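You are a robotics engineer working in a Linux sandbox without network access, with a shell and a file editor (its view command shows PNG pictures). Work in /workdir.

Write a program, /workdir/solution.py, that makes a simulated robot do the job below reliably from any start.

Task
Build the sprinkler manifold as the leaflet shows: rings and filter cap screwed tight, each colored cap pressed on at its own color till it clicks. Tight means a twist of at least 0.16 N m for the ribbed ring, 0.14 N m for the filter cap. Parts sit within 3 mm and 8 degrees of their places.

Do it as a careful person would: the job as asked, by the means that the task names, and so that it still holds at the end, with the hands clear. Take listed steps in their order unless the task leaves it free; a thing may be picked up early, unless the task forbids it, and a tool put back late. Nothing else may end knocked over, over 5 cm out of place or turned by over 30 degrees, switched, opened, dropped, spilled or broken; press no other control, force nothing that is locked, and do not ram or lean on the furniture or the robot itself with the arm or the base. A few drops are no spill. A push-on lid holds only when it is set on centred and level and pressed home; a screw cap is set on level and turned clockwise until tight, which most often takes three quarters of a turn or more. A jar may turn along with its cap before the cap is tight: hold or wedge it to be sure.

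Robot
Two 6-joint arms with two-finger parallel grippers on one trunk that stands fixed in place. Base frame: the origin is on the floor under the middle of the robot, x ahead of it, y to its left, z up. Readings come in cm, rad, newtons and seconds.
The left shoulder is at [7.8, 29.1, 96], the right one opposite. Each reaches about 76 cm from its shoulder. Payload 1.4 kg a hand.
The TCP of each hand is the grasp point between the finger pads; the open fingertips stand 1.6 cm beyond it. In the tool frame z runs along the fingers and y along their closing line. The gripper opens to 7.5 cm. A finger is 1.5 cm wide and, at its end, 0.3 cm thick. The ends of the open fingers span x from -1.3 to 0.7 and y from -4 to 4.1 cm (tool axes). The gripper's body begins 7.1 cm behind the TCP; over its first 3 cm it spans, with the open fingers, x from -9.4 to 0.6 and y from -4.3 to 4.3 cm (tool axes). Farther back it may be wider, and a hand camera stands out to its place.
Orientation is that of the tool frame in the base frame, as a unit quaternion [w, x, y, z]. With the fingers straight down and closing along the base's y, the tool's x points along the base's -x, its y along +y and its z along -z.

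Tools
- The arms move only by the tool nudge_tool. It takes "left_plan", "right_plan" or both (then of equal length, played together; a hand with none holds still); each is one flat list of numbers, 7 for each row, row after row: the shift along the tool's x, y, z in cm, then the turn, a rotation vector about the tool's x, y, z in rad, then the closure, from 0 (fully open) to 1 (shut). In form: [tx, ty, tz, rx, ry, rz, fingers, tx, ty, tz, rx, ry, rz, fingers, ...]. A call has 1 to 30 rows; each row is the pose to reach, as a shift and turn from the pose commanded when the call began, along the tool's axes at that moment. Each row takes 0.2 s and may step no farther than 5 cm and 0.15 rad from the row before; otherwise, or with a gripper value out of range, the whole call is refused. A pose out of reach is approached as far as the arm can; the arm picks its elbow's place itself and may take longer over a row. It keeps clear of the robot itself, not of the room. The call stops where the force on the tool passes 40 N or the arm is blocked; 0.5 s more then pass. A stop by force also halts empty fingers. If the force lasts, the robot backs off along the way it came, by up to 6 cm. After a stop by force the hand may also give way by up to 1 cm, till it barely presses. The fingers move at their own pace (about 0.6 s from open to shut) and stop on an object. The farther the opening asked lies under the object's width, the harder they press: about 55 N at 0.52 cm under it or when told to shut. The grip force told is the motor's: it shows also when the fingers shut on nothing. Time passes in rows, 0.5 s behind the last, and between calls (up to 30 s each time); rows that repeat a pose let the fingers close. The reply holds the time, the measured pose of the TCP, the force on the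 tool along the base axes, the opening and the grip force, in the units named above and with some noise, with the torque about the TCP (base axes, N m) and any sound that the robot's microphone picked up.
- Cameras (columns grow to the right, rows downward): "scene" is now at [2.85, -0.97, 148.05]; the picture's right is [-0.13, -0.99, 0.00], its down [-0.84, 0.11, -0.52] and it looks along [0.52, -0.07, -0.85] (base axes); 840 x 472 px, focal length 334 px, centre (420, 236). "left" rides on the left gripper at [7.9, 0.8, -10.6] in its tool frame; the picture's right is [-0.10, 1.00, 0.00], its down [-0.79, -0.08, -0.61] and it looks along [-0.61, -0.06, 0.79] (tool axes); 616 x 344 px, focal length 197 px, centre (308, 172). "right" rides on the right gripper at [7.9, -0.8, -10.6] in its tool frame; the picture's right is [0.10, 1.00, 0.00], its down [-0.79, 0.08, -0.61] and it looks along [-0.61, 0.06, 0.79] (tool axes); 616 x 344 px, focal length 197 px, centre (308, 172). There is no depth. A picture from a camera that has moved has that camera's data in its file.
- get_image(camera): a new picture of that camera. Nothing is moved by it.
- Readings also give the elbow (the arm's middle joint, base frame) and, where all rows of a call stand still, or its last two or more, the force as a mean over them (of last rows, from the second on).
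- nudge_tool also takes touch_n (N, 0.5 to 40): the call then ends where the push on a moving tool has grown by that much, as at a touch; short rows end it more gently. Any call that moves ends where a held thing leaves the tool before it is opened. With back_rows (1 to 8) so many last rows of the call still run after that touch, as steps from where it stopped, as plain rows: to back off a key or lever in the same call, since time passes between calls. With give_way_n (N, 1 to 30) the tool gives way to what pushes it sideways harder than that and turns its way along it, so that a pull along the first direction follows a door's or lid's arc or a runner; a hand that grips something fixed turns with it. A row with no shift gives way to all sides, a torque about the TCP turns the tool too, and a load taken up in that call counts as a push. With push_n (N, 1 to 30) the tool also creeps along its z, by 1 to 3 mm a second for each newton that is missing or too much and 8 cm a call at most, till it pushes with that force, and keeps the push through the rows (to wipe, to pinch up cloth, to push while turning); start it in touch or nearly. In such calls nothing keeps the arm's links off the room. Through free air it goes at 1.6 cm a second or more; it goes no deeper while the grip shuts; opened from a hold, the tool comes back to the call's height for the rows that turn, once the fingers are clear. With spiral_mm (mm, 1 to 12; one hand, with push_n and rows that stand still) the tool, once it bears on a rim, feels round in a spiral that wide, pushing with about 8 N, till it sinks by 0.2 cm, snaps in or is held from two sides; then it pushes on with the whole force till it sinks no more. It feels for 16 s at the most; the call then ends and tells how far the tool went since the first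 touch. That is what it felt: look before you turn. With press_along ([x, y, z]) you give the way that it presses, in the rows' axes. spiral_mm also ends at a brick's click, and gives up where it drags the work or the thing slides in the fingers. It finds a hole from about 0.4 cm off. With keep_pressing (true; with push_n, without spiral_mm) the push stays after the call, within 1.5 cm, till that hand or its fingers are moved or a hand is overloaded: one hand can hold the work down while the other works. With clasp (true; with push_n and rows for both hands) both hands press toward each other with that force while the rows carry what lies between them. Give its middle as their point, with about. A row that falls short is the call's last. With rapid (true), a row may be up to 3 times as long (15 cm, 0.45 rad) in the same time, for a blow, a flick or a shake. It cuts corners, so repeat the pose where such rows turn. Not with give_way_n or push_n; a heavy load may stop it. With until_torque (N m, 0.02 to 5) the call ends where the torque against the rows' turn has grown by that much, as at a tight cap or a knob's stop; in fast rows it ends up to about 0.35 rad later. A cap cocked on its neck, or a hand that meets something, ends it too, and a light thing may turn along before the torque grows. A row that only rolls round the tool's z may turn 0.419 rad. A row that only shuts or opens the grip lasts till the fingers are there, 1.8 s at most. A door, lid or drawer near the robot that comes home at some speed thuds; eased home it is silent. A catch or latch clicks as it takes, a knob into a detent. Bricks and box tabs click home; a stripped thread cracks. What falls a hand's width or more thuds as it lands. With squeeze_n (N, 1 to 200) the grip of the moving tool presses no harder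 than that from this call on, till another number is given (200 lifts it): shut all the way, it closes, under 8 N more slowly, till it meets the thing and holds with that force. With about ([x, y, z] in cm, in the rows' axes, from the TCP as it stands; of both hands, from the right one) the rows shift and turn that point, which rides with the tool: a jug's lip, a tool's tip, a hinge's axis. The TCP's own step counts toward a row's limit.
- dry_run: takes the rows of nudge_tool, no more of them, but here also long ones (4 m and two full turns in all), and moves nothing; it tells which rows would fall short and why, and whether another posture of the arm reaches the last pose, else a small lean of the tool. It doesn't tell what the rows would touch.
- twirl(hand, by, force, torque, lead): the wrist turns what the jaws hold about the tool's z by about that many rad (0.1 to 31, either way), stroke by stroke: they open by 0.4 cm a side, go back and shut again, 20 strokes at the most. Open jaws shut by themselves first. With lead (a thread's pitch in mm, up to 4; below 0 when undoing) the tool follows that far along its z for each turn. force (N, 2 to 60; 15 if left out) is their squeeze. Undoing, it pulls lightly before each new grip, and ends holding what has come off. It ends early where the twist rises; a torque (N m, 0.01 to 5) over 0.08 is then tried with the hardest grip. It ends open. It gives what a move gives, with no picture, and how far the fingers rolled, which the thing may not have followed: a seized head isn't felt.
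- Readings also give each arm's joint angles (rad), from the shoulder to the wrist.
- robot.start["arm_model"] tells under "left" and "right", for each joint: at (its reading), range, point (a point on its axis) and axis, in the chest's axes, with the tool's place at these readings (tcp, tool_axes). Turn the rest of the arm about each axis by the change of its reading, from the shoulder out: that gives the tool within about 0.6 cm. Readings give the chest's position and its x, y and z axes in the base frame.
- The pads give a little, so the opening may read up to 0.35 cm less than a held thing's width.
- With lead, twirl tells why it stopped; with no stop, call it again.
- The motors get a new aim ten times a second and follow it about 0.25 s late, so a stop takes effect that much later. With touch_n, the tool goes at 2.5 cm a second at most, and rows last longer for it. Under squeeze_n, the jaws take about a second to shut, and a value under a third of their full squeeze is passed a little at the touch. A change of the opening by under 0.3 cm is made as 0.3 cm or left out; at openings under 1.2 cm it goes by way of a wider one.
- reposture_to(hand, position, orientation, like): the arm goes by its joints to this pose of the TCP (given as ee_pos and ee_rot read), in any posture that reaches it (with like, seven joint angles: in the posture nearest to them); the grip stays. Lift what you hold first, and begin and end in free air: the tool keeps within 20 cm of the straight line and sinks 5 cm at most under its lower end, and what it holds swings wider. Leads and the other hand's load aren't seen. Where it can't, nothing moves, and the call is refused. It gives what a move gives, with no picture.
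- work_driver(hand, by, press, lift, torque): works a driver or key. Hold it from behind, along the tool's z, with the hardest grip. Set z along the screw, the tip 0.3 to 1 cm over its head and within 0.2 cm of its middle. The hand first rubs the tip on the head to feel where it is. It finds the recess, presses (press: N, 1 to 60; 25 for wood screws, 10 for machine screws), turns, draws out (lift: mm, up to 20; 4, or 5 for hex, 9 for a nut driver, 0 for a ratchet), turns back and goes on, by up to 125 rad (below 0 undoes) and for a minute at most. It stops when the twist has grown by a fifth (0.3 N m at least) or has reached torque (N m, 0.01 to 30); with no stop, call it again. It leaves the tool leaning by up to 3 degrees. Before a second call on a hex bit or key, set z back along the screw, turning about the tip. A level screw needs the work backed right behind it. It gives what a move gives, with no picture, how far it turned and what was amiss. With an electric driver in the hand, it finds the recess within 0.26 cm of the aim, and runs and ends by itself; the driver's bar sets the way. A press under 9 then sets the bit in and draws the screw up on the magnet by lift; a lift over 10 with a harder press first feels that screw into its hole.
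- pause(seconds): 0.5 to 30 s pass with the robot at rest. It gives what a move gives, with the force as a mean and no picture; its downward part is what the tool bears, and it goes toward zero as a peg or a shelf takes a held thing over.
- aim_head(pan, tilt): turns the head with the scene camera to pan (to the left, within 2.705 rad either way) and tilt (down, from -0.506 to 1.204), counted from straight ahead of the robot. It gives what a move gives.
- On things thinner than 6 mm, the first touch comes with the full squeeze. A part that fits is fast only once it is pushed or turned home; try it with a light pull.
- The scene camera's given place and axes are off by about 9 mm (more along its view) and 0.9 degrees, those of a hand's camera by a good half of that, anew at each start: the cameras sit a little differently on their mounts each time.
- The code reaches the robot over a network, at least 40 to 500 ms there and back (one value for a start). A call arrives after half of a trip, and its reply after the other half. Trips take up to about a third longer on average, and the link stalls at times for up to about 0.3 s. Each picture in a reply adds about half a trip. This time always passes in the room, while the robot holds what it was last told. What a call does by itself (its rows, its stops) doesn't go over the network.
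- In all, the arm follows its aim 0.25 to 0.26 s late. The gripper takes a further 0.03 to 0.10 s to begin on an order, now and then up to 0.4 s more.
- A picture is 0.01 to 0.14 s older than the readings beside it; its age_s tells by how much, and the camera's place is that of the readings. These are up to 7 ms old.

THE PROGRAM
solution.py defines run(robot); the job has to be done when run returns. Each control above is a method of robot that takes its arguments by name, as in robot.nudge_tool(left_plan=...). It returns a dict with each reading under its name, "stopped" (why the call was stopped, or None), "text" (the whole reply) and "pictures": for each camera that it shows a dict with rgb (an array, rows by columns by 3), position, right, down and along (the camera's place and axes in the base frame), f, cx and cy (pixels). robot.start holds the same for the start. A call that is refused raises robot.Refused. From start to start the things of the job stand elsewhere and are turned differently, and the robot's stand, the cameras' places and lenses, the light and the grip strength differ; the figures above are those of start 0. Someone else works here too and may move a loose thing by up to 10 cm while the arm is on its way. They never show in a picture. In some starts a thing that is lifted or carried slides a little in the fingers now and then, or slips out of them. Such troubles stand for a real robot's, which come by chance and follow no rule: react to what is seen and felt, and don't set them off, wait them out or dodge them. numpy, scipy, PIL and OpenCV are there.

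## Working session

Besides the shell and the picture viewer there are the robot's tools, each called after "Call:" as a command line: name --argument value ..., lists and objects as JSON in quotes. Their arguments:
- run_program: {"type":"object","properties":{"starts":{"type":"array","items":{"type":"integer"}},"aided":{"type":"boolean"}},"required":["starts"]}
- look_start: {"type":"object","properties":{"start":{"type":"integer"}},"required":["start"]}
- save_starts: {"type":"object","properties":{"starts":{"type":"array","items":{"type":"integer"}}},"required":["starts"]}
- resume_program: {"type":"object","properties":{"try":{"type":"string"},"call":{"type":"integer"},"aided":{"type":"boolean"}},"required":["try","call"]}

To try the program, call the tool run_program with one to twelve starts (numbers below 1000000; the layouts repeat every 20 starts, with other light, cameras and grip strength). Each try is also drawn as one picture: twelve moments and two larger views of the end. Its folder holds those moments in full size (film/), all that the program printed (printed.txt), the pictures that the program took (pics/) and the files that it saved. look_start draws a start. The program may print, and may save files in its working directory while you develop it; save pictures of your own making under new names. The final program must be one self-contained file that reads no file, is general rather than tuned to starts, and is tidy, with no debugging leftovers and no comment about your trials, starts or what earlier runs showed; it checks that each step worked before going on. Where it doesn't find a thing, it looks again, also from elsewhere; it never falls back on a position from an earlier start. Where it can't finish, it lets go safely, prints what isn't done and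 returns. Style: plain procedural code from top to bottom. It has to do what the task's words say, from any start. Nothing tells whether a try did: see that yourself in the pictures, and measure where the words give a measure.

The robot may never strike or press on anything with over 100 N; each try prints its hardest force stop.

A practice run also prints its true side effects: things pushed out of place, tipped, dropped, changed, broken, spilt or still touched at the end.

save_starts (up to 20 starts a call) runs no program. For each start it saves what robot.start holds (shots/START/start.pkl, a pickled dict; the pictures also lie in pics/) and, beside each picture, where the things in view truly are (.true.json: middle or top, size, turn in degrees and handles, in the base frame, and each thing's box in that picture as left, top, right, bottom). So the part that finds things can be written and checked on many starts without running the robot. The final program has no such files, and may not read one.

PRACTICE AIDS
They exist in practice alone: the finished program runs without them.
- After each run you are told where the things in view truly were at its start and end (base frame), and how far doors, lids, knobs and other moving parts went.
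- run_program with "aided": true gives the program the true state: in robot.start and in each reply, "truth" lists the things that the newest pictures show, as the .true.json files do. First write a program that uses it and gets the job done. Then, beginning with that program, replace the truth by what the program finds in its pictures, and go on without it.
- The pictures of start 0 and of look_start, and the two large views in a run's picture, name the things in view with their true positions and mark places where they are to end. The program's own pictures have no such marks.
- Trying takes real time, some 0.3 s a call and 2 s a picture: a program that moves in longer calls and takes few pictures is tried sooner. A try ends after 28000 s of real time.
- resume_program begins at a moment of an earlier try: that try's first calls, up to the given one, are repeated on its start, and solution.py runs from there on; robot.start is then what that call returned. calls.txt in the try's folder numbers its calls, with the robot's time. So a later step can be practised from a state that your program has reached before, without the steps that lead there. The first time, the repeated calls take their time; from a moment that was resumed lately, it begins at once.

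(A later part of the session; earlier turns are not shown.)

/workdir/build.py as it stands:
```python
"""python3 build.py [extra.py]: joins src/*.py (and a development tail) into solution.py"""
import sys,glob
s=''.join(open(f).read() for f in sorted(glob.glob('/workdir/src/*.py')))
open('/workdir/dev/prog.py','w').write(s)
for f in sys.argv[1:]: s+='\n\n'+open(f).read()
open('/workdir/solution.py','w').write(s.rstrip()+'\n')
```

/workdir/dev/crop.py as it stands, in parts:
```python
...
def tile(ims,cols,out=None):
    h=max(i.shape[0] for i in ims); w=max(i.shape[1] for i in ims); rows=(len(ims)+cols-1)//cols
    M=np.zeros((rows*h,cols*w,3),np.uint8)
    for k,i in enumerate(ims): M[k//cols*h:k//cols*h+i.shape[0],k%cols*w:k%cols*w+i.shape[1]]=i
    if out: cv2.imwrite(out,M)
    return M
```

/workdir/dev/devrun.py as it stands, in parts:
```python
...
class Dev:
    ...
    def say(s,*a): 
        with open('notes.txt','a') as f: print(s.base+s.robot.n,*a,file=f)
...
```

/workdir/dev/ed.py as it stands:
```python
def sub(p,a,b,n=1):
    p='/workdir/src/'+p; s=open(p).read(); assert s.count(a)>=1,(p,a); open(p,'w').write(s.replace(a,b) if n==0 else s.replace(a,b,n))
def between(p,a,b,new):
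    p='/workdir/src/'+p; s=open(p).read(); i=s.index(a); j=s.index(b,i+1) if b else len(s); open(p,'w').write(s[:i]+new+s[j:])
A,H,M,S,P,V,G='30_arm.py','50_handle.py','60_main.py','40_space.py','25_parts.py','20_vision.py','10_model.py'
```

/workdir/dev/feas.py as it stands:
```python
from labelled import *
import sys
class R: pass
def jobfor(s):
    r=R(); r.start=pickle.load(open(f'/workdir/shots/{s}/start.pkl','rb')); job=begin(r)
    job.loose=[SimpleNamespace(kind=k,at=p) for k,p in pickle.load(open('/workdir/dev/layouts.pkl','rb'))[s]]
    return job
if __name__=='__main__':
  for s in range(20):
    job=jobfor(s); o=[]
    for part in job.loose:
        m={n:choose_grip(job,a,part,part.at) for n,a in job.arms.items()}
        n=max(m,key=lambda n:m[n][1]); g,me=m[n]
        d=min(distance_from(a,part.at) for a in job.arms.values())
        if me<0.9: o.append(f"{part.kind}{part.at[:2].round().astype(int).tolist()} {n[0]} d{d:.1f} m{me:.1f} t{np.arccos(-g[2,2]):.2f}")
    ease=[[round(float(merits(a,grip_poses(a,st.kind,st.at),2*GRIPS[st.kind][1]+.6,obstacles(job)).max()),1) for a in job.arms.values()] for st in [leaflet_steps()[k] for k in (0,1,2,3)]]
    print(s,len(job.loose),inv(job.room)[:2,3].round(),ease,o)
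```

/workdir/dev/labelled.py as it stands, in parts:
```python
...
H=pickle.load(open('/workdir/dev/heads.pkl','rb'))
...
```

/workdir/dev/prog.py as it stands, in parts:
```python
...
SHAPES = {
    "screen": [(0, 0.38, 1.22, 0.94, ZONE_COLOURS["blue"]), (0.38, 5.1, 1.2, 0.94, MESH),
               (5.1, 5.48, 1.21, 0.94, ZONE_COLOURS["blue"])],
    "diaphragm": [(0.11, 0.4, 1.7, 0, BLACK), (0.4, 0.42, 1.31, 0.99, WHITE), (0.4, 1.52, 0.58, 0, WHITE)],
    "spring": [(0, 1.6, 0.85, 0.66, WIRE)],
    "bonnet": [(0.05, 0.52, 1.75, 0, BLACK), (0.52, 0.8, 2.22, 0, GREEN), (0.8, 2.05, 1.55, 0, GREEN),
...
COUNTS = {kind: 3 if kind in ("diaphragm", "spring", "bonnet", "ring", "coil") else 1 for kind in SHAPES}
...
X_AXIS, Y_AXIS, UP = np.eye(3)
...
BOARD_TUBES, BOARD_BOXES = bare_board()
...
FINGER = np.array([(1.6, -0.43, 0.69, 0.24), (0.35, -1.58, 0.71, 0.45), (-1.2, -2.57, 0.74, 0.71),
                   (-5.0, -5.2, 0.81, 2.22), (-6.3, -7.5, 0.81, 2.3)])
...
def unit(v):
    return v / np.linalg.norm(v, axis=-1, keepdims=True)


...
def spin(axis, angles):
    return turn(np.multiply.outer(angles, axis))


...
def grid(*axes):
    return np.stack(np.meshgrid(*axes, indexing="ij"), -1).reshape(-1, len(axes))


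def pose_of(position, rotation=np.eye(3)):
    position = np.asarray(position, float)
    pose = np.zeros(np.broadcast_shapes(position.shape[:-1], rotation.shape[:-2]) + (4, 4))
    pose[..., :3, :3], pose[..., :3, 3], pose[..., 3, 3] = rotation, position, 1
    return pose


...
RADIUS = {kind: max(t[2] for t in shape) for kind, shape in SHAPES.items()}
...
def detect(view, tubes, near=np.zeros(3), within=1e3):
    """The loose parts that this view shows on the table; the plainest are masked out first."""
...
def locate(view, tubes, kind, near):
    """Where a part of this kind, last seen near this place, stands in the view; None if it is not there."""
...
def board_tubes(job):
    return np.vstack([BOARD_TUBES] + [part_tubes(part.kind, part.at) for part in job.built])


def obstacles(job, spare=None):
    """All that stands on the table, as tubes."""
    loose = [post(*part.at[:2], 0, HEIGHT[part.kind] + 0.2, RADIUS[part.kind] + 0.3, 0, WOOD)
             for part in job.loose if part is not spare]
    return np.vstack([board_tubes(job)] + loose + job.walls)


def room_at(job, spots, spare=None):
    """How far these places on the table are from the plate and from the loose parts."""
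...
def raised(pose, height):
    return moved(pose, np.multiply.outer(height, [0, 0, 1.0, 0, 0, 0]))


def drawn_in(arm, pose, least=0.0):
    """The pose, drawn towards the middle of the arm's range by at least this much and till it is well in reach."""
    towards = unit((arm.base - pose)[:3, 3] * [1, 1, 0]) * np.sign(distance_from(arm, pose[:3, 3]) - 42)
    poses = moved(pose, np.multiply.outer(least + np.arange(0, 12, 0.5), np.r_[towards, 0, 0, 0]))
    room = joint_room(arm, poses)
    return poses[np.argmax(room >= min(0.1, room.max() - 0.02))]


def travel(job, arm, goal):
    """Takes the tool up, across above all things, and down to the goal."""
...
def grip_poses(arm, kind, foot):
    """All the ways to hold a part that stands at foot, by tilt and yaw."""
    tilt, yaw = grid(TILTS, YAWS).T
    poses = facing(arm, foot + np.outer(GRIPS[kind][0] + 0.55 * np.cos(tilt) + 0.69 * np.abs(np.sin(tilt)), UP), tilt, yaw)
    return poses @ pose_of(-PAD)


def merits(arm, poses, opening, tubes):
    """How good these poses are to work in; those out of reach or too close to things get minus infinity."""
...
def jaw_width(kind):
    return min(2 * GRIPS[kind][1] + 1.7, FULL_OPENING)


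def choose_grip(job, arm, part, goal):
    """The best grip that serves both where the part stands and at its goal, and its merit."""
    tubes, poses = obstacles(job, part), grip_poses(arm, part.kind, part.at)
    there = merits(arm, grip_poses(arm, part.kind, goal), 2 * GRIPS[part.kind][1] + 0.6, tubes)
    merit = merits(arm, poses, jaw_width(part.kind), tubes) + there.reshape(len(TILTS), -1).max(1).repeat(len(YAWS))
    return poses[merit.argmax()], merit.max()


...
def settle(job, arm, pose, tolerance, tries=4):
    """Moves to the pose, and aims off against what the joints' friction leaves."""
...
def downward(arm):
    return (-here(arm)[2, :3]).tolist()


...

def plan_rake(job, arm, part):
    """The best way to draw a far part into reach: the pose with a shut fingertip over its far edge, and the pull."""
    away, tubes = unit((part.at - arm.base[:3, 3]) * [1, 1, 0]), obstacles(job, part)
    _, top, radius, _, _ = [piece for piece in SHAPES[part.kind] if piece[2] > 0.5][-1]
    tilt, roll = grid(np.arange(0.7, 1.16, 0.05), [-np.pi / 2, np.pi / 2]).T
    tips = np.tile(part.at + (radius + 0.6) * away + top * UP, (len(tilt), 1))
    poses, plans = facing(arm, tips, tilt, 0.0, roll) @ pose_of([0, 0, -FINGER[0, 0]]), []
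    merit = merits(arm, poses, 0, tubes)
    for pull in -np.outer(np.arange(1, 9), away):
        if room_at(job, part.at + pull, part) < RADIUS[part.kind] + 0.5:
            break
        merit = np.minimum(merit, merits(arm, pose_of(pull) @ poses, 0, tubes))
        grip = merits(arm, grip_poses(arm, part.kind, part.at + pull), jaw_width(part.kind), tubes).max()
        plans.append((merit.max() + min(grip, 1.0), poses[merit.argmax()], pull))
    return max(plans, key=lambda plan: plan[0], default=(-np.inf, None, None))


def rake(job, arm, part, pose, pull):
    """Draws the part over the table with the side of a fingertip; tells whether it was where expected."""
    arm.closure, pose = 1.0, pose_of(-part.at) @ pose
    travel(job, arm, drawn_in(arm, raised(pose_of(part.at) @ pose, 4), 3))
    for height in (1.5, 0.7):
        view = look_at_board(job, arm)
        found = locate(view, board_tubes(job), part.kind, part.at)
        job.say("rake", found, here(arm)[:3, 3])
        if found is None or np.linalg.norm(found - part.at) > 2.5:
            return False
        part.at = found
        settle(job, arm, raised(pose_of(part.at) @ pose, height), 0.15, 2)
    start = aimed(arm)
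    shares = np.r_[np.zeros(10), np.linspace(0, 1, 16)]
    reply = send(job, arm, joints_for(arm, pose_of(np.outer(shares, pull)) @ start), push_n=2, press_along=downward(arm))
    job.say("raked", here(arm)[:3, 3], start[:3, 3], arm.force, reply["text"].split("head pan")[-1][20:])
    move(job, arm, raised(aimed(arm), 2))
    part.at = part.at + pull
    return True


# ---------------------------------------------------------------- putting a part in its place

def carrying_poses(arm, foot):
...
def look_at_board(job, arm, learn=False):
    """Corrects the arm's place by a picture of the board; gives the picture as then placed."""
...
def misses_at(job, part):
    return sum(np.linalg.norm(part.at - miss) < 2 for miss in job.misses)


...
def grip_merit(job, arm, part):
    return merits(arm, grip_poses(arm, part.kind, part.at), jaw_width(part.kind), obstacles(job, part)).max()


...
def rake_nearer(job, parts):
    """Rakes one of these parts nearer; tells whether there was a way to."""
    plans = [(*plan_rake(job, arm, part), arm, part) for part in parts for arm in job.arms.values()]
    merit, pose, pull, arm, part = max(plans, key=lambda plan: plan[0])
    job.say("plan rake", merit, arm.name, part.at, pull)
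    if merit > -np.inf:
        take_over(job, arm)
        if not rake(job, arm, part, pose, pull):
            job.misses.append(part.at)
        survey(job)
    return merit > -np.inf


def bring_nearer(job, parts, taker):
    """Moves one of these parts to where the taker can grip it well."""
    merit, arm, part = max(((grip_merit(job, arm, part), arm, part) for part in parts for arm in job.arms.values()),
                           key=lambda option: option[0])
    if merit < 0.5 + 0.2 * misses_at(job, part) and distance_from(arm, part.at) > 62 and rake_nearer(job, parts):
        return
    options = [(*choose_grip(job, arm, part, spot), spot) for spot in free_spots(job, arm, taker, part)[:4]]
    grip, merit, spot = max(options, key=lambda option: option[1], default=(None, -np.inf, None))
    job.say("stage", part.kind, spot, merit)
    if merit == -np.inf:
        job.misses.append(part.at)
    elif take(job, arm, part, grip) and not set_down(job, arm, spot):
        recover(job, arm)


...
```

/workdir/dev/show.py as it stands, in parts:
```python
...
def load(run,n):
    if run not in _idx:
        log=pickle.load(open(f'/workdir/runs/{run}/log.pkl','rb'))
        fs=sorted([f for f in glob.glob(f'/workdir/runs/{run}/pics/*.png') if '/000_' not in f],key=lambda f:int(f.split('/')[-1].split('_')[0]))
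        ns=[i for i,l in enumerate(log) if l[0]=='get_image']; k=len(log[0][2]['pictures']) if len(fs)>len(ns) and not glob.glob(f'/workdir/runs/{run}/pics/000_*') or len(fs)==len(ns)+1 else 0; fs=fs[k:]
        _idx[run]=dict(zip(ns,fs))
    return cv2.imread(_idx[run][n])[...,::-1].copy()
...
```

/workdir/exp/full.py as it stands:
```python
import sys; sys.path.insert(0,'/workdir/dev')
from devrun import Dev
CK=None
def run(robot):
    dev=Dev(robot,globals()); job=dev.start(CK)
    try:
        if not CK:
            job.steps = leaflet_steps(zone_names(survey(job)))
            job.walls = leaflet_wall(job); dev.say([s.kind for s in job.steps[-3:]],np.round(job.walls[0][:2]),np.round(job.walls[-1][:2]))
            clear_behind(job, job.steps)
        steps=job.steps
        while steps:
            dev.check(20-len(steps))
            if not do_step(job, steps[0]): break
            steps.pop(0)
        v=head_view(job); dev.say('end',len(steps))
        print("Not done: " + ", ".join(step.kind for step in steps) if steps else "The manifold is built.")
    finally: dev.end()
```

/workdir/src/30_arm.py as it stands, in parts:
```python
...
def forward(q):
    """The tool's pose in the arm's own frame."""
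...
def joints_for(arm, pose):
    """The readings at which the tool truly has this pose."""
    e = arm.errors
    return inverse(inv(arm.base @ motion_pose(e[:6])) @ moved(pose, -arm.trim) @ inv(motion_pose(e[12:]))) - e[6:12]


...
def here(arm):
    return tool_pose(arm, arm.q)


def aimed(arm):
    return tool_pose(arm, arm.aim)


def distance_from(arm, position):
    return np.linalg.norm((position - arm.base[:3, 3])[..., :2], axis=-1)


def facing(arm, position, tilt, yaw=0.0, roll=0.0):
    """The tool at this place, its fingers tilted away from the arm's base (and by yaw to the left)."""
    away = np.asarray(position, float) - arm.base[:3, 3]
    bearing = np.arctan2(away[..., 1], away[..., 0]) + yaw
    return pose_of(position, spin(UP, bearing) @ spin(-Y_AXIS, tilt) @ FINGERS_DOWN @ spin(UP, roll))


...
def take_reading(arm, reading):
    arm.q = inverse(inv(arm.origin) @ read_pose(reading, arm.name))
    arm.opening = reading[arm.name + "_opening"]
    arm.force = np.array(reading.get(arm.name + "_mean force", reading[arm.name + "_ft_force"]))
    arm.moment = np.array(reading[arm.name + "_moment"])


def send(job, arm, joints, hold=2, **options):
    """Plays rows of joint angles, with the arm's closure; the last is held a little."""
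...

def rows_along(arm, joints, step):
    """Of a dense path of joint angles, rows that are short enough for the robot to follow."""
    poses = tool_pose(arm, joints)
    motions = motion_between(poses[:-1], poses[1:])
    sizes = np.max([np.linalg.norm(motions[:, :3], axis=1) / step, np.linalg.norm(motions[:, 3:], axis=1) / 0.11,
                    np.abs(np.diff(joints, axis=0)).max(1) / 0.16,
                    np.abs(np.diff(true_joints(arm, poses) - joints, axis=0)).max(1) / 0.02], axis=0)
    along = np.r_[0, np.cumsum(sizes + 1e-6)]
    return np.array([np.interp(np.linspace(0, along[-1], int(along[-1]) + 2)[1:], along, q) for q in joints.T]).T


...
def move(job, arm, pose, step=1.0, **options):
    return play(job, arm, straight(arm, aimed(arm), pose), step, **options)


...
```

View /workdir/pics/m1.png

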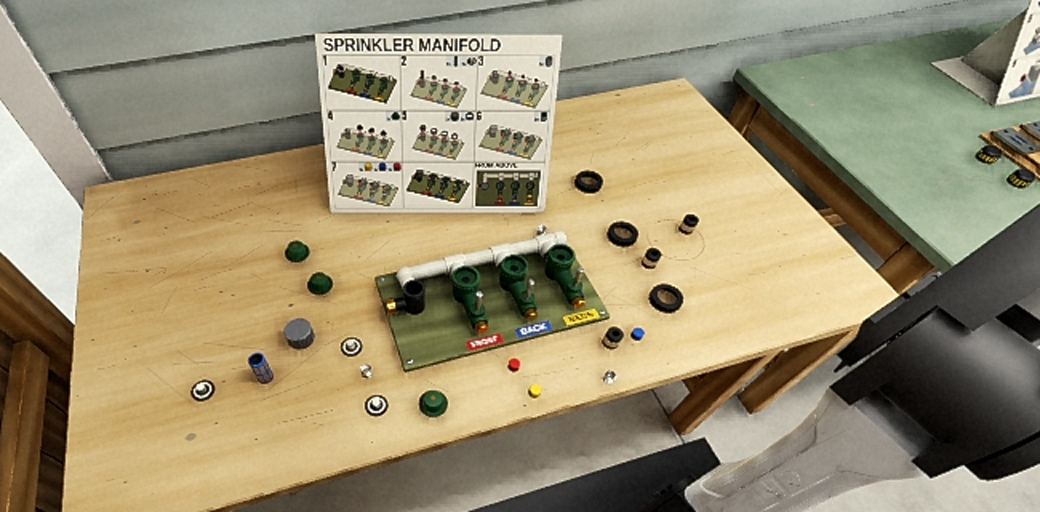

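```bash
cd /workdir/dev; cat labelled.py | head -40; python3 - <<'E'
from feas import *
import collections
L=pickle.load(open('layouts.pkl','rb'))
for s in range(20):
    c=collections.Counter(k for k,p in L[s]); job=jobfor(s)
    found=detect(H[s]['view'],BOARD_TUBES); o=[]
    for m in found:
        if all(np.linalg.norm(m.at-p)>2.5 for k,p in L[s]) and -23 < m.at[0] < 34 and abs(m.at[1]) < 64: o.append(f"{m.kind}{m.at[:2].round().astype(int).tolist()} d{min(distance_from(a,m.at) for a in job.arms.values()):.1f} s{m.share:.2f}")
    print(s,{k:COUNTS[k]-c[k] for k in COUNTS if COUNTS[k]!=c[k]},o)
E
```

```text
import sys; sys.path.insert(0,'/workdir/dev')
from show import *
def mask_hand(v,mount,op):
    w=SimpleNamespace(**{**vars(v),'C':mount[:3,3],'R':mount[:3,:3]}); h=np.zeros_like(v.hidden)
    for c in (finger_corners(op,-1),finger_corners(op,1),grid([-9.4,.9],[-5,5],[-6.3,-9])): cv2.fillConvexPoly(h,cv2.convexHull(project(w,c.reshape(-1,3)).astype(np.int32)),1)
    v.hidden=cv2.dilate(h,np.ones((5,5)))
H=pickle.load(open('/workdir/dev/heads.pkl','rb'))
for d in H: d['view'].rgb=d['view'].rgb.astype(np.float32)
mounts={(s,n):M for s,n,M in pickle.load(open('/workdir/dev/fing.pkl','rb'))[1]}
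def hands(step=1):
    for s in (1,2,3,4):
        job,out=pickle.load(open(f'/workdir/runs/007_start{s}/survey.pkl','rb'))
        for o in [o for o in out if o['fit'].share>.5 and not o['small']][::step]:
            v=vw(load(f'007_start{s}',o['n']),o['seen']@job.arms[o['name']].mount,o['f']); mask_hand(v,mounts[s,o['name']],o['opening'])
            yield dict(s=s,n=o['n'],view=v,parts=H[s]['parts'])
def parked():
    for s in (1,2,3,4):
        log=pickle.load(open(f'/workdir/runs/007_start{s}/log.pkl','rb')); n=[i for i,l in enumerate(log) if l[0]=='get_image'][0]
        v=make_view(dict(log[n][2]['pictures']['scene'],rgb=load(f'007_start{s}',n))); find_board(v); yield dict(s=s,n=n,view=v,parts=H[s]['parts'])
0 {'filter cap': 1} ['coil[-8, 32] d40.6 s0.71']
1 {'yellow cap': 1} []
2 {} []
3 {'filter cap': 1} ['screen[-5, 20] d46.2 s0.69']
4 {'ring': 1} []
5 {'filter cap': 1} ['coil[-5, 30] d44.1 s0.69']
6 {} ['spring[-4, 19] d44.6 s0.70', 'spring[-7, 19] d42.5 s0.66']
7 {'ring': 1} []
8 {} ['coil[0, 38] d42.6 s0.67', 'spring[-8, 55] d33.9 s0.53']
9 {} []
10 {'ring': 1} ['filter cap[-14, -20] d32.8 s0.52']
11 {'ring': 1, 'coil': 1} []
12 {'spring': 1, 'ring': 1} ['coil[-10, 36] d44.3 s0.69', 'filter cap[2, -19] d52.2 s0.67', 'filter cap[-9, -19] d42.4 s0.70', 'spring[-19, 51] d29.9 s0.50']
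13 {} ['filter cap[-3, 32] d44.1 s0.73']
14 {} ['filter cap[6, 28] d45.0 s0.67']
15 {'ring': 1} []
16 {'ring': 1} []
17 {'ring': 1, 'yellow cap': 1} ['filter cap[-16, -19] d30.0 s0.70', 'coil[6, -25] d52.8 s0.62', 'spring[-12, -15] d34.9 s0.51']
18 {} []
19 {'filter cap': 1, 'ring': 1} ['coil[-6, 25] d45.8 s0.65']
```

```bash
cd /workdir/dev; python3 - <<'E'
from ed import *
between(H,'def plan_rake','# ---------------------------------------------------------------- putting','''def plan_rake(job, arm, part):
    """The best way to draw a far part into reach: its merit, the pose with a shut fingertip over an edge, and the pull."""
    away, tubes = unit((part.at - arm.base[:3, 3]) * [1, 1, 0]), obstacles(job, part)
    _, top, radius, hole, _ = [piece for piece in SHAPES[part.kind] if piece[2] > 0.5][-1]
    tilt, roll = grid(np.arange(0.7, 1.16, 0.05), [-np.pi / 2, np.pi / 2]).T
    tips = np.tile(part.at + (0.6 + (-hole if hole > 1.2 else radius)) * away + top * UP, (len(tilt), 1))
    poses, plans = facing(arm, tips, tilt, 0.0, roll) @ pose_of([0, 0, -FINGER[0, 0]]), [(-np.inf, None, None)]
    for angle in (0, -0.5, 0.5):
        merit = merits(arm, poses, 0, tubes) - tilt - abs(angle) / 2
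        for length in range(1, 10):
            pull = -length * spin(UP, angle) @ away
            merit = np.minimum(merit, merits(arm, pose_of(pull) @ poses, 0, tubes) - tilt)
            if merit.max() == -np.inf or room_at(job, part.at + pull, part) < RADIUS[part.kind] + 0.5:
                break
            grip = merits(arm, grip_poses(arm, part.kind, part.at + 0.75 * pull), jaw_width(part.kind), tubes).max()
            plans.append((merit.max() + np.clip(grip, -1, 1) + 0.1 * min(length, 4) - 0.01 * length, poses[merit.argmax()], pull))
    return max(plans, key=lambda plan: plan[0])


def rake(job, arm, part, pose, pull):
    """Draws the part over the table under a fingertip; tells whether it was where expected."""
    arm.closure, pose = 1.0, pose_of(-part.at) @ pose
    travel(job, arm, drawn_in(arm, raised(pose_of(part.at) @ pose, 4), 3))
    for height in (1.5, 0.6):
        found = locate(look_at_board(job, arm), board_tubes(job), part.kind, part.at)
        job.say("rake", found, here(arm)[:3, 3])
        if found is None or np.linalg.norm(found - part.at) > 2.5:
            return False
        part.at = found
        settle(job, arm, raised(pose_of(part.at) @ pose, height), 0.15, 2)
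    stroke = pose_of(np.outer(np.r_[np.zeros(8), np.linspace(0, 1, 16)], pull)) @ aimed(arm)
    send(job, arm, joints_for(arm, stroke), push_n=1, press_along=downward(arm))
    job.say("raked", here(arm)[:3, 3], stroke[0, :3, 3], arm.force)
    move(job, arm, raised(aimed(arm), 5))
    renew_aim(job, arm)
    part.at = part.at + pull
    return True


''')
sub(A,'def rows_along','''def renew_aim(job, arm):
    """Commands the present pose outright, since a steady push leaves the commanded one unknown."""
    pose = arm.origin @ forward(arm.q)
    reply = job.robot.reposture_to(hand=arm.name, position=pose[:3, 3].tolist(), like=arm.joint_readings,
                                   orientation=np.roll(Rotation.from_matrix(pose[:3, :3]).as_quat(), 1).tolist())
    arm.aim = arm.q
    take_reading(arm, reply)


def rows_along''')
sub(A,'''    arm.opening = reading[arm.name + "_opening"]
''','''    arm.opening, arm.joint_readings = reading[arm.name + "_opening"], list(reading[arm.name + "_joint angles"])
''')
sub(M,'''    plans = [(*plan_rake(job, arm, part), arm, part) for part in parts for arm in job.arms.values()]
''','''    plans = [(*plan_rake(job, arm, part), arm, part) for part in parts for arm in job.arms.values()
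             if 62 < distance_from(arm, part.at) < 82]
''')
sub(M,'''max(plans, key=lambda plan: plan[0])
    job.say("plan rake", merit, arm.name, part.at, pull)
    if merit > -np.inf:
''','''max(plans, key=lambda plan: plan[0], default=[-np.inf] * 5)
    if merit > -np.inf:
        job.say("plan rake", merit, arm.name, part.at, pull, np.arccos(-pose[2, 2]))
''')
sub(M,' and distance_from(arm, part.at) > 62 and rake_nearer',' and rake_nearer')
sub(M,'    if merit < 0.5 + 0.2 * misses_at(job, part) and rake_nearer','    if merit < 0.75 + 0.2 * misses_at(job, part) and min(distance_from(a, part.at) for a in job.arms.values()) > 62 and rake_nearer')
E
cd ..; python3 build.py exp/full.py; cd dev; python3 - <<'E'
from feas import *
import time
for s,k in ((0,'bonnet'),(12,'ring'),(14,'spring'),(15,'spring'),(17,'bonnet')):
    job=jobfor(s); job.loose=[p for p in job.loose if p.kind not in('screen','diaphragm')]
    if s==12: job.loose.append(SimpleNamespace(kind='ring',at=np.array([22.3,-30.1,0])))
    for part in job.loose:
        if part.kind==k:
            for a in job.arms.values():
                t=time.time(); m=grip_merit(job,a,part)
                if 66<distance_from(a,part.at)<82 and m<.75: r=plan_rake(job,a,part); print(s,k,part.at,a.name,r[0],r[2],r[1] is not None and np.arccos(-r[1][2,2]),time.time()-t)
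                elif k=='spring': g=choose_grip(job,a,part,part.at)[0]; print(s,part.at,a.name,round(m,2),g[:3,2],g[:3,0])
E
```

```text
0 bonnet [24.53 39.38  0.  ] left 1.0280290098703317 [-3.99  0.23  0.  ] 1.1000000000000003 0.25287437438964844
0 bonnet [24.53 28.08  0.  ] left 0.5722676514728682 [-5.87  1.26  0.  ] 1.1500000000000004 0.2832300662994385
12 ring [ 22.3 -30.1   0. ] right 0.20222061383954745 [-8.95 -0.95  0.  ] 1.0000000000000002 0.26068902015686035
14 [-21.42   2.52   0.  ] left 1.18 [-0.13  0.07 -0.99] [-0.87  0.46  0.15]
14 [-21.42   2.52   0.  ] right 1.28 [-0.18 -0.08 -0.98] [-0.89 -0.41  0.2 ]
14 [-15.82   2.92   0.  ] left 1.48 [-0.  0. -1.] [-0.49  0.87  0.  ]
14 [-15.82   2.92   0.  ] right 1.5 [-0. -0. -1.] [-0.7  -0.72  0.  ]
14 [14.18  2.02  0.  ] left 1.11 [ 0.61 -0.29 -0.73] [-0.66  0.32 -0.68]
14 [14.18  2.02  0.  ] right 1.3 [ 0.36  0.15 -0.92] [-0.85 -0.35 -0.39]
15 [ 1.8  29.36  0.  ] left 1.43 [ 0.11 -0.1  -0.99] [-0.75  0.64 -0.15]
15 [ 1.8  29.36  0.  ] right 1.48 [ 0.04  0.03 -1.  ] [-0.78 -0.62 -0.05]
15 [-13.4   30.16   0.  ] left 1.5 [-0.  0. -1.] [-0.58  0.82  0.  ]
15 [-13.4   30.16   0.  ] right 1.5 [-0. -0. -1.] [-0.58 -0.82  0.  ]
15 spring [-17.4  -17.64   0.  ] left -inf None False 0.010299205780029297
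15 [-17.4  -17.64   0.  ] right 1.47 [-0.03  0.04 -1.  ] [-0.59  0.81  0.05]
17 bonnet [24.72 27.25  0.  ] left 0.19085498328932354 [-6.84  1.5   0.  ] 1.1500000000000004 0.2727632522583008
```

Call:
run_program --starts '[0,3,9,12,14,17,6,10]' --aided true

```text
start 0: the program ran to its end; ended at 662 s after 398 calls; force stops 0; side effects: none; picture: runs/026_start0/film.png
truly, at the start (base frame, cm): valve diaphragm middle [48.3, 21.3, 74.8], turned 151.0 degrees; valve spring middle [35.2, 12.6, 74.8], turned 22.0 degrees; valve bonnet middle [35.8, -0.4, 75.3], turned 65.0 degrees; solenoid coil middle [34.4, -10.7, 75.5], turned 156.0 degrees; valve diaphragm middle [49.3, 14.0, 74.8], turned -108.0 degrees; valve spring middle [66.4, -21.6, 74.8], turned 136.0 degrees; valve bonnet middle [77.0, 25.1, 75.3], turned -143.0 degrees; solenoid coil middle [40.4, -51.7, 75.5], turned 127.0 degrees; valve diaphragm middle [58.6, 28.9, 74.8], turned -154.0 degrees; valve spring middle [38.8, -25.1, 74.8], turned -170.0 degrees; valve bonnet middle [77.0, 13.8, 75.3], turned 40.0 degrees; solenoid coil middle [57.9, -39.8, 75.5], turned -153.0 degrees; filter screen middle [64.8, 15.5, 76.8], turned 4.0 degrees; ribbed ring middle [42.7, -42.1, 74.7], turned 164.0 degrees; red zone cap middle [34.3, -25.2, 74.7], turned -141.0 degrees; ribbed ring middle [57.5, -51.6, 74.7], turned -29.0 degrees
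truly, at the end (base frame, cm): valve diaphragm middle [53.9, -10.1, 80.0], turned 98.0 degrees; valve spring middle [53.9, -10.1, 80.4], turned -11.0 degrees; valve bonnet middle [35.8, -0.4, 75.3], turned 65.0 degrees; solenoid coil middle [34.4, -10.7, 75.5], turned 156.0 degrees; valve diaphragm middle [53.9, -18.7, 80.0], turned -156.0 degrees; valve spring middle [66.4, -21.6, 74.8], turned 136.0 degrees; valve bonnet middle [77.0, 25.1, 75.3], turned -143.0 degrees; solenoid coil middle [40.4, -51.7, 75.5], turned 127.0 degrees; valve diaphragm middle [54.0, -27.5, 80.0], turned 134.0 degrees; valve spring middle [53.9, -18.8, 80.4], turned -159.0 degrees; valve bonnet middle [77.0, 13.8, 75.3], turned 40.0 degrees; solenoid coil middle [57.9, -39.8, 75.5], turned -153.0 degrees; filter screen middle [54.1, -1.0, 79.0], turned -15.0 degrees; ribbed ring middle [42.7, -42.1, 74.7], turned 164.0 degrees; red zone cap middle [34.3, -25.2, 74.7], turned -141.0 degrees; ribbed ring middle [57.5, -51.6, 74.7], turned -29.0 degrees
Not done: spring, bonnet, bonnet, bonnet, filter cap, ring, ring, ring, coil, coil, coil, red cap, blue cap, yellow cap
wall 548 cpu 52 t 661.4

start 3: the program ran to its end; ended at 1829 s after 1137 calls; force stops 1, the hardest at 40 N; side effects: none; picture: runs/026_start3/film.png
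truly, at the start (base frame, cm): valve diaphragm middle [37.5, 5.1, 74.8], turned -114.0 degrees; valve spring middle [31.7, 5.0, 74.8], turned -53.0 degrees; valve bonnet middle [33.9, 13.7, 75.3], turned 163.0 degrees; solenoid coil middle [32.3, -45.8, 75.5], turned 41.0 degrees; valve diaphragm middle [32.4, -11.2, 74.8], turned 54.0 degrees; valve spring middle [30.8, -19.1, 74.8], turned -88.0 degrees; valve bonnet middle [55.4, 27.2, 75.3], turned 150.0 degrees; solenoid coil middle [39.9, -52.7, 75.5], turned -86.0 degrees; valve diaphragm middle [74.4, 8.9, 74.8], turned 23.0 degrees; valve spring middle [27.3, -34.2, 74.8], turned 167.0 degrees; valve bonnet middle [53.1, 15.7, 75.3], turned -16.0 degrees; solenoid coil middle [54.4, -48.8, 75.5], turned 50.0 degrees; filter screen middle [60.7, -5.1, 76.8], turned -86.0 degrees; ribbed ring middle [43.6, -43.4, 74.7], turned -26.0 degrees; red zone cap middle [33.7, -29.9, 74.7], turned 52.0 degrees; ribbed ring middle [59.2, -40.1, 74.7], turned 68.0 degrees
truly, at the end (base frame, cm): valve bonnet middle [49.1, -15.0, 80.9], turned 124.0 degrees; solenoid coil middle [43.0, -23.7, 80.3], turned 82.0 degrees; valve bonnet middle [48.9, -23.7, 80.9], turned 62.0 degrees; solenoid coil middle [43.0, -15.0, 80.3], turned -26.0 degrees; valve bonnet middle [49.1, -32.4, 80.9], turned -111.0 degrees; solenoid coil middle [43.1, -32.4, 80.3], turned 63.0 degrees; filter screen middle [49.0, -5.9, 79.0], turned -81.0 degrees; ribbed ring middle [49.0, -15.0, 80.1], turned -32.0 degrees; red zone cap middle [43.0, -15.0, 82.6], turned 76.0 degrees; ribbed ring middle [49.0, -23.7, 80.2], turned 66.0 degrees; blue zone cap middle [43.0, -23.7, 82.6], turned -68.0 degrees; ribbed ring middle [49.0, -32.4,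 80.1], turned -61.0 degrees; yellow zone cap middle [43.0, -32.4, 82.6], turned -78.0 degrees; filter cap middle [49.0, -6.0, 80.8], turned -24.0 degrees
solution.py:1359: RuntimeWarning: invalid value encountered in arccos
  job.say("take", part.kind, arm.name, part.at, round(np.arccos(-grip[2, 2]), 2))
The manifold is built.
wall 1614 cpu 80 t 1828.7

start 9: the program ran to its end; ended at 312 s after 193 calls; force stops 0; side effects: none; picture: runs/026_start9/film.png
truly, at the start (base frame, cm): valve diaphragm middle [72.0, -11.5, 74.8], turned -97.0 degrees; valve spring middle [72.9, -19.3, 74.8], turned 48.0 degrees; valve bonnet middle [40.2, -14.9, 75.3], turned -127.0 degrees; solenoid coil middle [72.6, -25.4, 75.5], turned -21.0 degrees; valve diaphragm middle [45.2, 19.3, 74.8], turned 125.0 degrees; valve spring middle [40.6, -2.2, 74.8], turned 14.0 degrees; valve bonnet middle [44.5, 30.6, 75.3], turned 152.0 degrees; solenoid coil middle [71.7, -58.6, 75.5], turned -93.0 degrees; valve diaphragm middle [49.6, 10.0, 74.8], turned 128.0 degrees; valve spring middle [43.3, -25.7, 74.8], turned -75.0 degrees; valve bonnet middle [53.3, 18.7, 75.3], turned 133.0 degrees; solenoid coil middle [44.0, -54.8, 75.5], turned 115.0 degrees; filter screen middle [49.7, 4.2, 76.8], turned -15.0 degrees; ribbed ring middle [46.0, -44.2, 74.7], turned -92.0 degrees; red zone cap middle [38.3, -38.0, 74.7], turned -90.0 degrees; ribbed ring middle [54.2, -48.1, 74.7], turned -71.0 degrees
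truly, at the end (base frame, cm): valve diaphragm middle [71.6, -11.6, 74.8], turned -97.0 degrees; valve spring middle [72.9, -19.3, 74.8], turned 48.0 degrees; valve bonnet middle [40.2, -14.9, 75.3], turned -127.0 degrees; solenoid coil middle [72.6, -25.4, 75.5], turned -21.0 degrees; valve diaphragm middle [58.9, -23.7, 80.0], turned 82.0 degrees; valve spring middle [40.6, -2.2, 74.8], turned 14.0 degrees; valve bonnet middle [44.5, 30.6, 75.3], turned 152.0 degrees; solenoid coil middle [71.7, -58.6, 75.5], turned -93.0 degrees; valve diaphragm middle [59.0, -15.0, 80.0], turned 101.0 degrees; valve spring middle [43.3, -25.7, 74.8], turned -75.0 degrees; valve bonnet middle [53.3, 18.7, 75.3], turned 133.0 degrees; solenoid coil middle [44.0, -54.8, 75.5], turned 115.0 degrees; filter screen middle [59.1, -5.9, 79.0], turned -28.0 degrees; ribbed ring middle [46.0, -44.2, 74.7], turned -92.0 degrees; red zone cap middle [38.3, -38.0, 74.7], turned -90.0 degrees; ribbed ring middle [54.2, -48.1, 74.7], turned -71.0 degrees
Not done: diaphragm, spring, spring, spring, bonnet, bonnet, bonnet, filter cap, ring, ring, ring, coil, coil, coil, red cap, blue cap, yellow cap
wall 275 cpu 32 t 311.9

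start 12: the program ran to its end; ended at 350 s after 216 calls; force stops 1, the hardest at 40 N; side effects: none; picture: runs/026_start12/film.png
truly, at the start (base frame, cm): valve diaphragm middle [38.1, -5.3, 74.8], turned 44.0 degrees; valve spring middle [44.2, -5.2, 74.8], turned 76.0 degrees; valve bonnet middle [72.5, 1.2, 75.3], turned 27.0 degrees; solenoid coil middle [51.8, -60.3, 75.5], turned 169.0 degrees; valve diaphragm middle [48.5, 19.9, 74.8], turned -21.0 degrees; valve spring middle [32.0, -41.8, 74.8], turned -90.0 degrees; valve bonnet middle [35.7, -13.7, 75.3], turned 77.0 degrees; solenoid coil middle [38.1, -45.4, 75.5], turned -81.0 degrees; valve diaphragm middle [49.7, -3.9, 74.8], turned -74.0 degrees; valve bonnet middle [63.8, -1.4, 75.3], turned -22.0 degrees; solenoid coil middle [57.4, -71.7, 75.5], turned 43.0 degrees; filter screen middle [48.2, 10.3, 76.8], turned -2.0 degrees; ribbed ring middle [43.3, -58.7, 74.7], turned -114.0 degrees; red zone cap middle [38.5, -28.2, 74.7], turned 53.0 degrees; ribbed ring middle [59.3, -58.8, 74.7], turned -161.0 degrees; blue zone cap middle [38.1, -50.2, 74.7], turned 23.0 degrees
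truly, at the end (base frame, cm): valve diaphragm middle [38.1, -5.3, 74.8], turned 44.0 degrees; valve spring middle [44.2, -5.2, 74.8], turned 76.0 degrees; valve bonnet middle [72.5, 1.2, 75.3], turned 27.0 degrees; solenoid coil middle [51.8, -60.3, 75.5], turned 169.0 degrees; valve diaphragm middle [48.5, 19.9, 74.8], turned -21.0 degrees; valve spring middle [32.0, -41.8, 74.8], turned -90.0 degrees; valve bonnet middle [35.7, -13.7, 75.3], turned 77.0 degrees; solenoid coil middle [38.1, -45.4, 75.5], turned -81.0 degrees; valve diaphragm middle [49.7, -3.9, 74.8], turned -74.0 degrees; valve spring middle [64.4, -44.2, 74.8], turned 77.0 degrees; valve bonnet middle [63.8, -1.4, 75.3], turned -22.0 degrees; solenoid coil middle [57.4, -71.7, 75.5], turned 43.0 degrees; filter screen middle [32.5, -59.1, 76.8], turned -90.0 degrees; ribbed ring middle [43.3, -58.7, 74.7], turned -114.0 degrees; red zone cap middle [38.5, -28.2, 74.7], turned 53.0 degrees; ribbed ring middle [59.3, -58.8, 74.7], turned -161.0 degrees
Not done: screen, diaphragm, diaphragm, diaphragm, spring, spring, spring, bonnet, bonnet, bonnet, filter cap, ring, ring, ring, coil, coil, coil, red cap, blue cap, yellow cap
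wall 318 cpu 31 t 349.5

start 14: the program ran to its end; ended at 849 s after 493 calls; force stops 1, the hardest at 40 N; side effects: none; picture: runs/026_start14/film.png
truly, at the start (base frame, cm): valve diaphragm middle [43.2, 16.2, 74.8], turned -160.0 degrees; valve spring middle [21.0, -6.7, 74.8], turned -67.0 degrees; valve bonnet middle [61.2, 19.4, 75.3], turned 147.0 degrees; solenoid coil middle [28.0, -28.2, 75.5], turned 8.0 degrees; valve diaphragm middle [26.9, 31.6, 74.8], turned -56.0 degrees; valve spring middle [26.6, -6.3, 74.8], turned 22.0 degrees; valve bonnet middle [30.4, 19.0, 75.3], turned -53.0 degrees; solenoid coil middle [48.2, -50.0, 75.5], turned 81.0 degrees; valve diaphragm middle [48.9, 24.2, 74.8], turned -68.0 degrees; valve spring middle [56.6, -7.2, 74.8], turned -113.0 degrees; valve bonnet middle [40.8, 31.1, 75.3], turned 60.0 degrees; solenoid coil middle [53.8, -28.0, 75.5], turned -174.0 degrees; filter screen middle [56.0, 10.1, 76.8], turned -82.0 degrees; ribbed ring middle [32.3, -40.4, 74.7], turned 38.0 degrees; red zone cap middle [23.2, -12.7, 74.7], turned -138.0 degrees; ribbed ring middle [43.4, -35.5, 74.7], turned -43.0 degrees
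truly, at the end (base frame, cm): valve spring middle [43.8, -22.4, 80.4], turned 20.0 degrees; valve bonnet middle [61.7, 20.6, 75.3], turned 164.0 degrees; solenoid coil middle [28.0, -28.2, 75.5], turned 8.0 degrees; valve diaphragm middle [43.9, -22.4, 80.0], turned -118.0 degrees; valve bonnet middle [43.9, -13.7, 80.9], turned -101.0 degrees; solenoid coil middle [48.2, -50.0, 75.5], turned 81.0 degrees; valve bonnet middle [43.9, -5.0, 80.9], turned 17.0 degrees; solenoid coil middle [53.8, -28.0, 75.5], turned -174.0 degrees; filter screen middle [44.1, 4.0, 79.0], turned -95.0 degrees; ribbed ring middle [32.3, -40.4, 74.7], turned 38.0 degrees; red zone cap middle [23.2, -12.7, 74.7], turned -138.0 degrees; ribbed ring middle [43.4, -35.5, 74.7], turned -43.0 degrees; blue zone cap middle [35.2, -32.9, 74.7], turned 89.0 degrees; ribbed ring middle [52.8, -37.4, 74.7], turned 165.0 degrees; yellow zone cap middle [28.4, -20.3, 74.7], turned -98.0 degrees; filter cap middle [43.2, 43.3, 75.5], turned 175.0 degrees
Not done: bonnet, filter cap, ring, ring, ring, coil, coil, coil, red cap, blue cap, yellow cap
wall 722 cpu 53 t 848.8

start 17: the program ran to its end; ended at 1769 s after 989 calls; force stops 0; side effects: none; picture: runs/026_start17/film.png
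truly, at the start (base frame, cm): valve diaphragm middle [34.6, 3.9, 74.8], turned 5.0 degrees; valve spring middle [68.9, 5.3, 74.8], turned 162.0 degrees; valve bonnet middle [77.3, 13.0, 75.3], turned -130.0 degrees; solenoid coil middle [67.9, -34.8, 75.5], turned -44.0 degrees; valve diaphragm middle [37.0, -9.2, 74.8], turned -47.0 degrees; valve spring middle [61.3, 9.4, 74.8], turned 102.0 degrees; valve bonnet middle [37.5, 31.1, 75.3], turned 37.0 degrees; solenoid coil middle [76.0, -43.3, 75.5], turned 150.0 degrees; valve diaphragm middle [37.5, 14.2, 74.8], turned -151.0 degrees; valve spring middle [45.8, -49.0, 74.8], turned -71.0 degrees; valve bonnet middle [44.9, 14.5, 75.3], turned 49.0 degrees; solenoid coil middle [66.9, -40.8, 75.5], turned -93.0 degrees; filter screen middle [49.1, 23.5, 76.8], turned 21.0 degrees; ribbed ring middle [46.8, -38.3, 74.7], turned -74.0 degrees; red zone cap middle [37.9, -21.0, 74.7], turned -145.0 degrees; ribbed ring middle [50.9, -54.6, 74.7], turned -179.0 degrees
truly, at the end (base frame, cm): valve bonnet middle [54.0, -27.5, 80.9], turned 152.0 degrees; solenoid coil middle [48.0, -18.7, 80.3], turned -22.0 degrees; valve bonnet middle [53.9, -18.7, 80.9], turned -49.0 degrees; solenoid coil middle [48.1, -27.4, 80.3], turned 170.0 degrees; valve bonnet middle [54.0, -9.9, 80.9], turned 22.0 degrees; solenoid coil middle [48.1, -10.1, 80.3], turned -57.0 degrees; ribbed ring middle [54.0, -18.7, 80.1], turned -76.0 degrees; red zone cap middle [48.0, -10.0, 82.6], turned -137.0 degrees; ribbed ring middle [54.0, -10.0, 80.1], turned -159.0 degrees; blue zone cap middle [48.0, -18.7, 82.6], turned 76.0 degrees; ribbed ring middle [54.0, -27.4, 80.1], turned -111.0 degrees; yellow zone cap middle [48.0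, -27.4, 82.6], turned 11.0 degrees; filter cap middle [54.0, -1.0, 80.8], turned -63.0 degrees
The manifold is built.
wall 1542 cpu 53 t 1768.5

start 6: the program ran to its end; ended at 384 s after 221 calls; force stops 0; side effects: none; picture: runs/026_start6/film.png
truly, at the start (base frame, cm): valve diaphragm middle [57.3, 10.1, 74.8], turned -133.0 degrees; valve spring middle [34.2, -15.9, 74.8], turned 110.0 degrees; valve bonnet middle [35.4, 8.6, 75.3], turned 61.0 degrees; solenoid coil middle [48.4, -52.9, 75.5], turned -19.0 degrees; valve diaphragm middle [60.3, -16.3, 74.8], turned 82.0 degrees; valve spring middle [34.0, -4.0, 74.8], turned 18.0 degrees; valve bonnet middle [36.9, 32.1, 75.3], turned 64.0 degrees; solenoid coil middle [64.1, -46.0, 75.5], turned -13.0 degrees; valve diaphragm middle [30.9, 19.1, 74.8], turned 85.0 degrees; valve spring middle [27.7, -44.1, 74.8], turned -4.0 degrees; valve bonnet middle [47.8, 24.4, 75.3], turned 46.0 degrees; solenoid coil middle [56.2, -44.1, 75.5], turned -76.0 degrees; filter screen middle [58.8, 31.4, 76.8], turned -50.0 degrees; ribbed ring middle [38.7, -43.3, 74.7], turned -84.0 degrees; red zone cap middle [32.4, -26.7, 74.7], turned 47.0 degrees; ribbed ring middle [51.6, -35.4, 74.7], turned 85.0 degrees
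truly, at the end (base frame, cm): valve diaphragm middle [57.4, 10.2, 74.8], turned -133.0 degrees; valve spring middle [34.2, -15.9, 74.8], turned 110.0 degrees; valve bonnet middle [35.4, 8.6, 75.3], turned 61.0 degrees; solenoid coil middle [48.4, -52.9, 75.5], turned -19.0 degrees; valve diaphragm middle [48.9, -10.0, 80.0], turned 95.0 degrees; valve spring middle [34.0, -4.0, 74.8], turned 18.0 degrees; valve bonnet middle [36.9, 32.1, 75.3], turned 64.0 degrees; solenoid coil middle [64.1, -46.0, 75.5], turned -13.0 degrees; valve diaphragm middle [48.9, -18.8, 80.0], turned 30.0 degrees; valve spring middle [27.7, -44.1, 74.8], turned -4.0 degrees; valve bonnet middle [47.8, 24.4, 75.3], turned 46.0 degrees; solenoid coil middle [56.2, -44.1, 75.5], turned -76.0 degrees; filter screen middle [48.9, -1.1, 79.0], turned -95.0 degrees; ribbed ring middle [38.7, -43.3, 74.7], turned -84.0 degrees; red zone cap middle [32.4, -26.7, 74.7], turned 47.0 degrees; ribbed ring middle [51.6, -35.4, 74.7], turned 85.0 degrees
Not done: diaphragm, spring, spring, spring, bonnet, bonnet, bonnet, filter cap, ring, ring, ring, coil, coil, coil, red cap, blue cap, yellow cap
wall 340 cpu 38 t 382.6

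start 10: the program ran to its end; ended at 682 s after 400 calls; force stops 0; side effects: none; picture: runs/026_start10/film.png
truly, at the start (base frame, cm): valve diaphragm middle [35.5, 2.2, 74.8], turned 0.0 degrees; valve spring middle [40.2, -14.3, 74.8], turned -99.0 degrees; valve bonnet middle [41.7, 31.4, 75.3], turned 122.0 degrees; solenoid coil middle [55.9, -53.1, 75.5], turned -63.0 degrees; valve diaphragm middle [34.1, 10.8, 74.8], turned 90.0 degrees; valve spring middle [33.0, -17.4, 74.8], turned 52.0 degrees; valve bonnet middle [45.0, 17.1, 75.3], turned 88.0 degrees; solenoid coil middle [66.2, -47.0, 75.5], turned -14.0 degrees; valve diaphragm middle [59.2, 26.1, 74.8], turned -23.0 degrees; valve spring middle [69.1, -10.6, 74.8], turned -128.0 degrees; valve bonnet middle [76.1, 16.0, 75.3], turned -11.0 degrees; solenoid coil middle [34.7, -32.1, 75.5], turned 16.0 degrees; filter screen middle [65.2, 16.5, 76.8], turned -89.0 degrees; ribbed ring middle [44.1, -39.9, 74.7], turned 113.0 degrees; red zone cap middle [37.4, -26.9, 74.7], turned 30.0 degrees; ribbed ring middle [54.4, -34.6, 74.7], turned -135.0 degrees
truly, at the end (base frame, cm): valve diaphragm middle [53.9, -5.0, 80.0], turned -18.0 degrees; valve spring middle [40.2, -14.3, 74.8], turned -99.0 degrees; valve bonnet middle [41.7, 31.4, 75.3], turned 122.0 degrees; solenoid coil middle [55.9, -53.1, 75.5], turned -63.0 degrees; valve diaphragm middle [33.3, -56.1, 74.8], turned 4.0 degrees; valve spring middle [33.0, -17.4, 74.8], turned 52.0 degrees; valve bonnet middle [45.0, 17.1, 75.3], turned 88.0 degrees; solenoid coil middle [66.2, -47.0, 75.5], turned -14.0 degrees; valve diaphragm middle [34.1, 1.5, 74.8], turned -64.0 degrees; valve spring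 middle [69.1, -10.6, 74.8], turned -128.0 degrees; valve bonnet middle [76.1, 16.0, 75.3], turned -11.0 degrees; solenoid coil middle [34.7, -32.1, 75.5], turned 16.0 degrees; filter screen middle [54.0, 4.0, 79.0], turned -103.0 degrees; ribbed ring middle [44.1, -39.9, 74.7], turned 113.0 degrees; red zone cap middle [37.4, -26.9, 74.7], turned 30.0 degrees; ribbed ring middle [54.4, -34.6, 74.7], turned -135.0 degrees
Not done: diaphragm, diaphragm, spring, spring, spring, bonnet, bonnet, bonnet, filter cap, ring, ring, ring, coil, coil, coil, red cap, blue cap, yellow cap
wall 543 cpu 34 t 681.7
```

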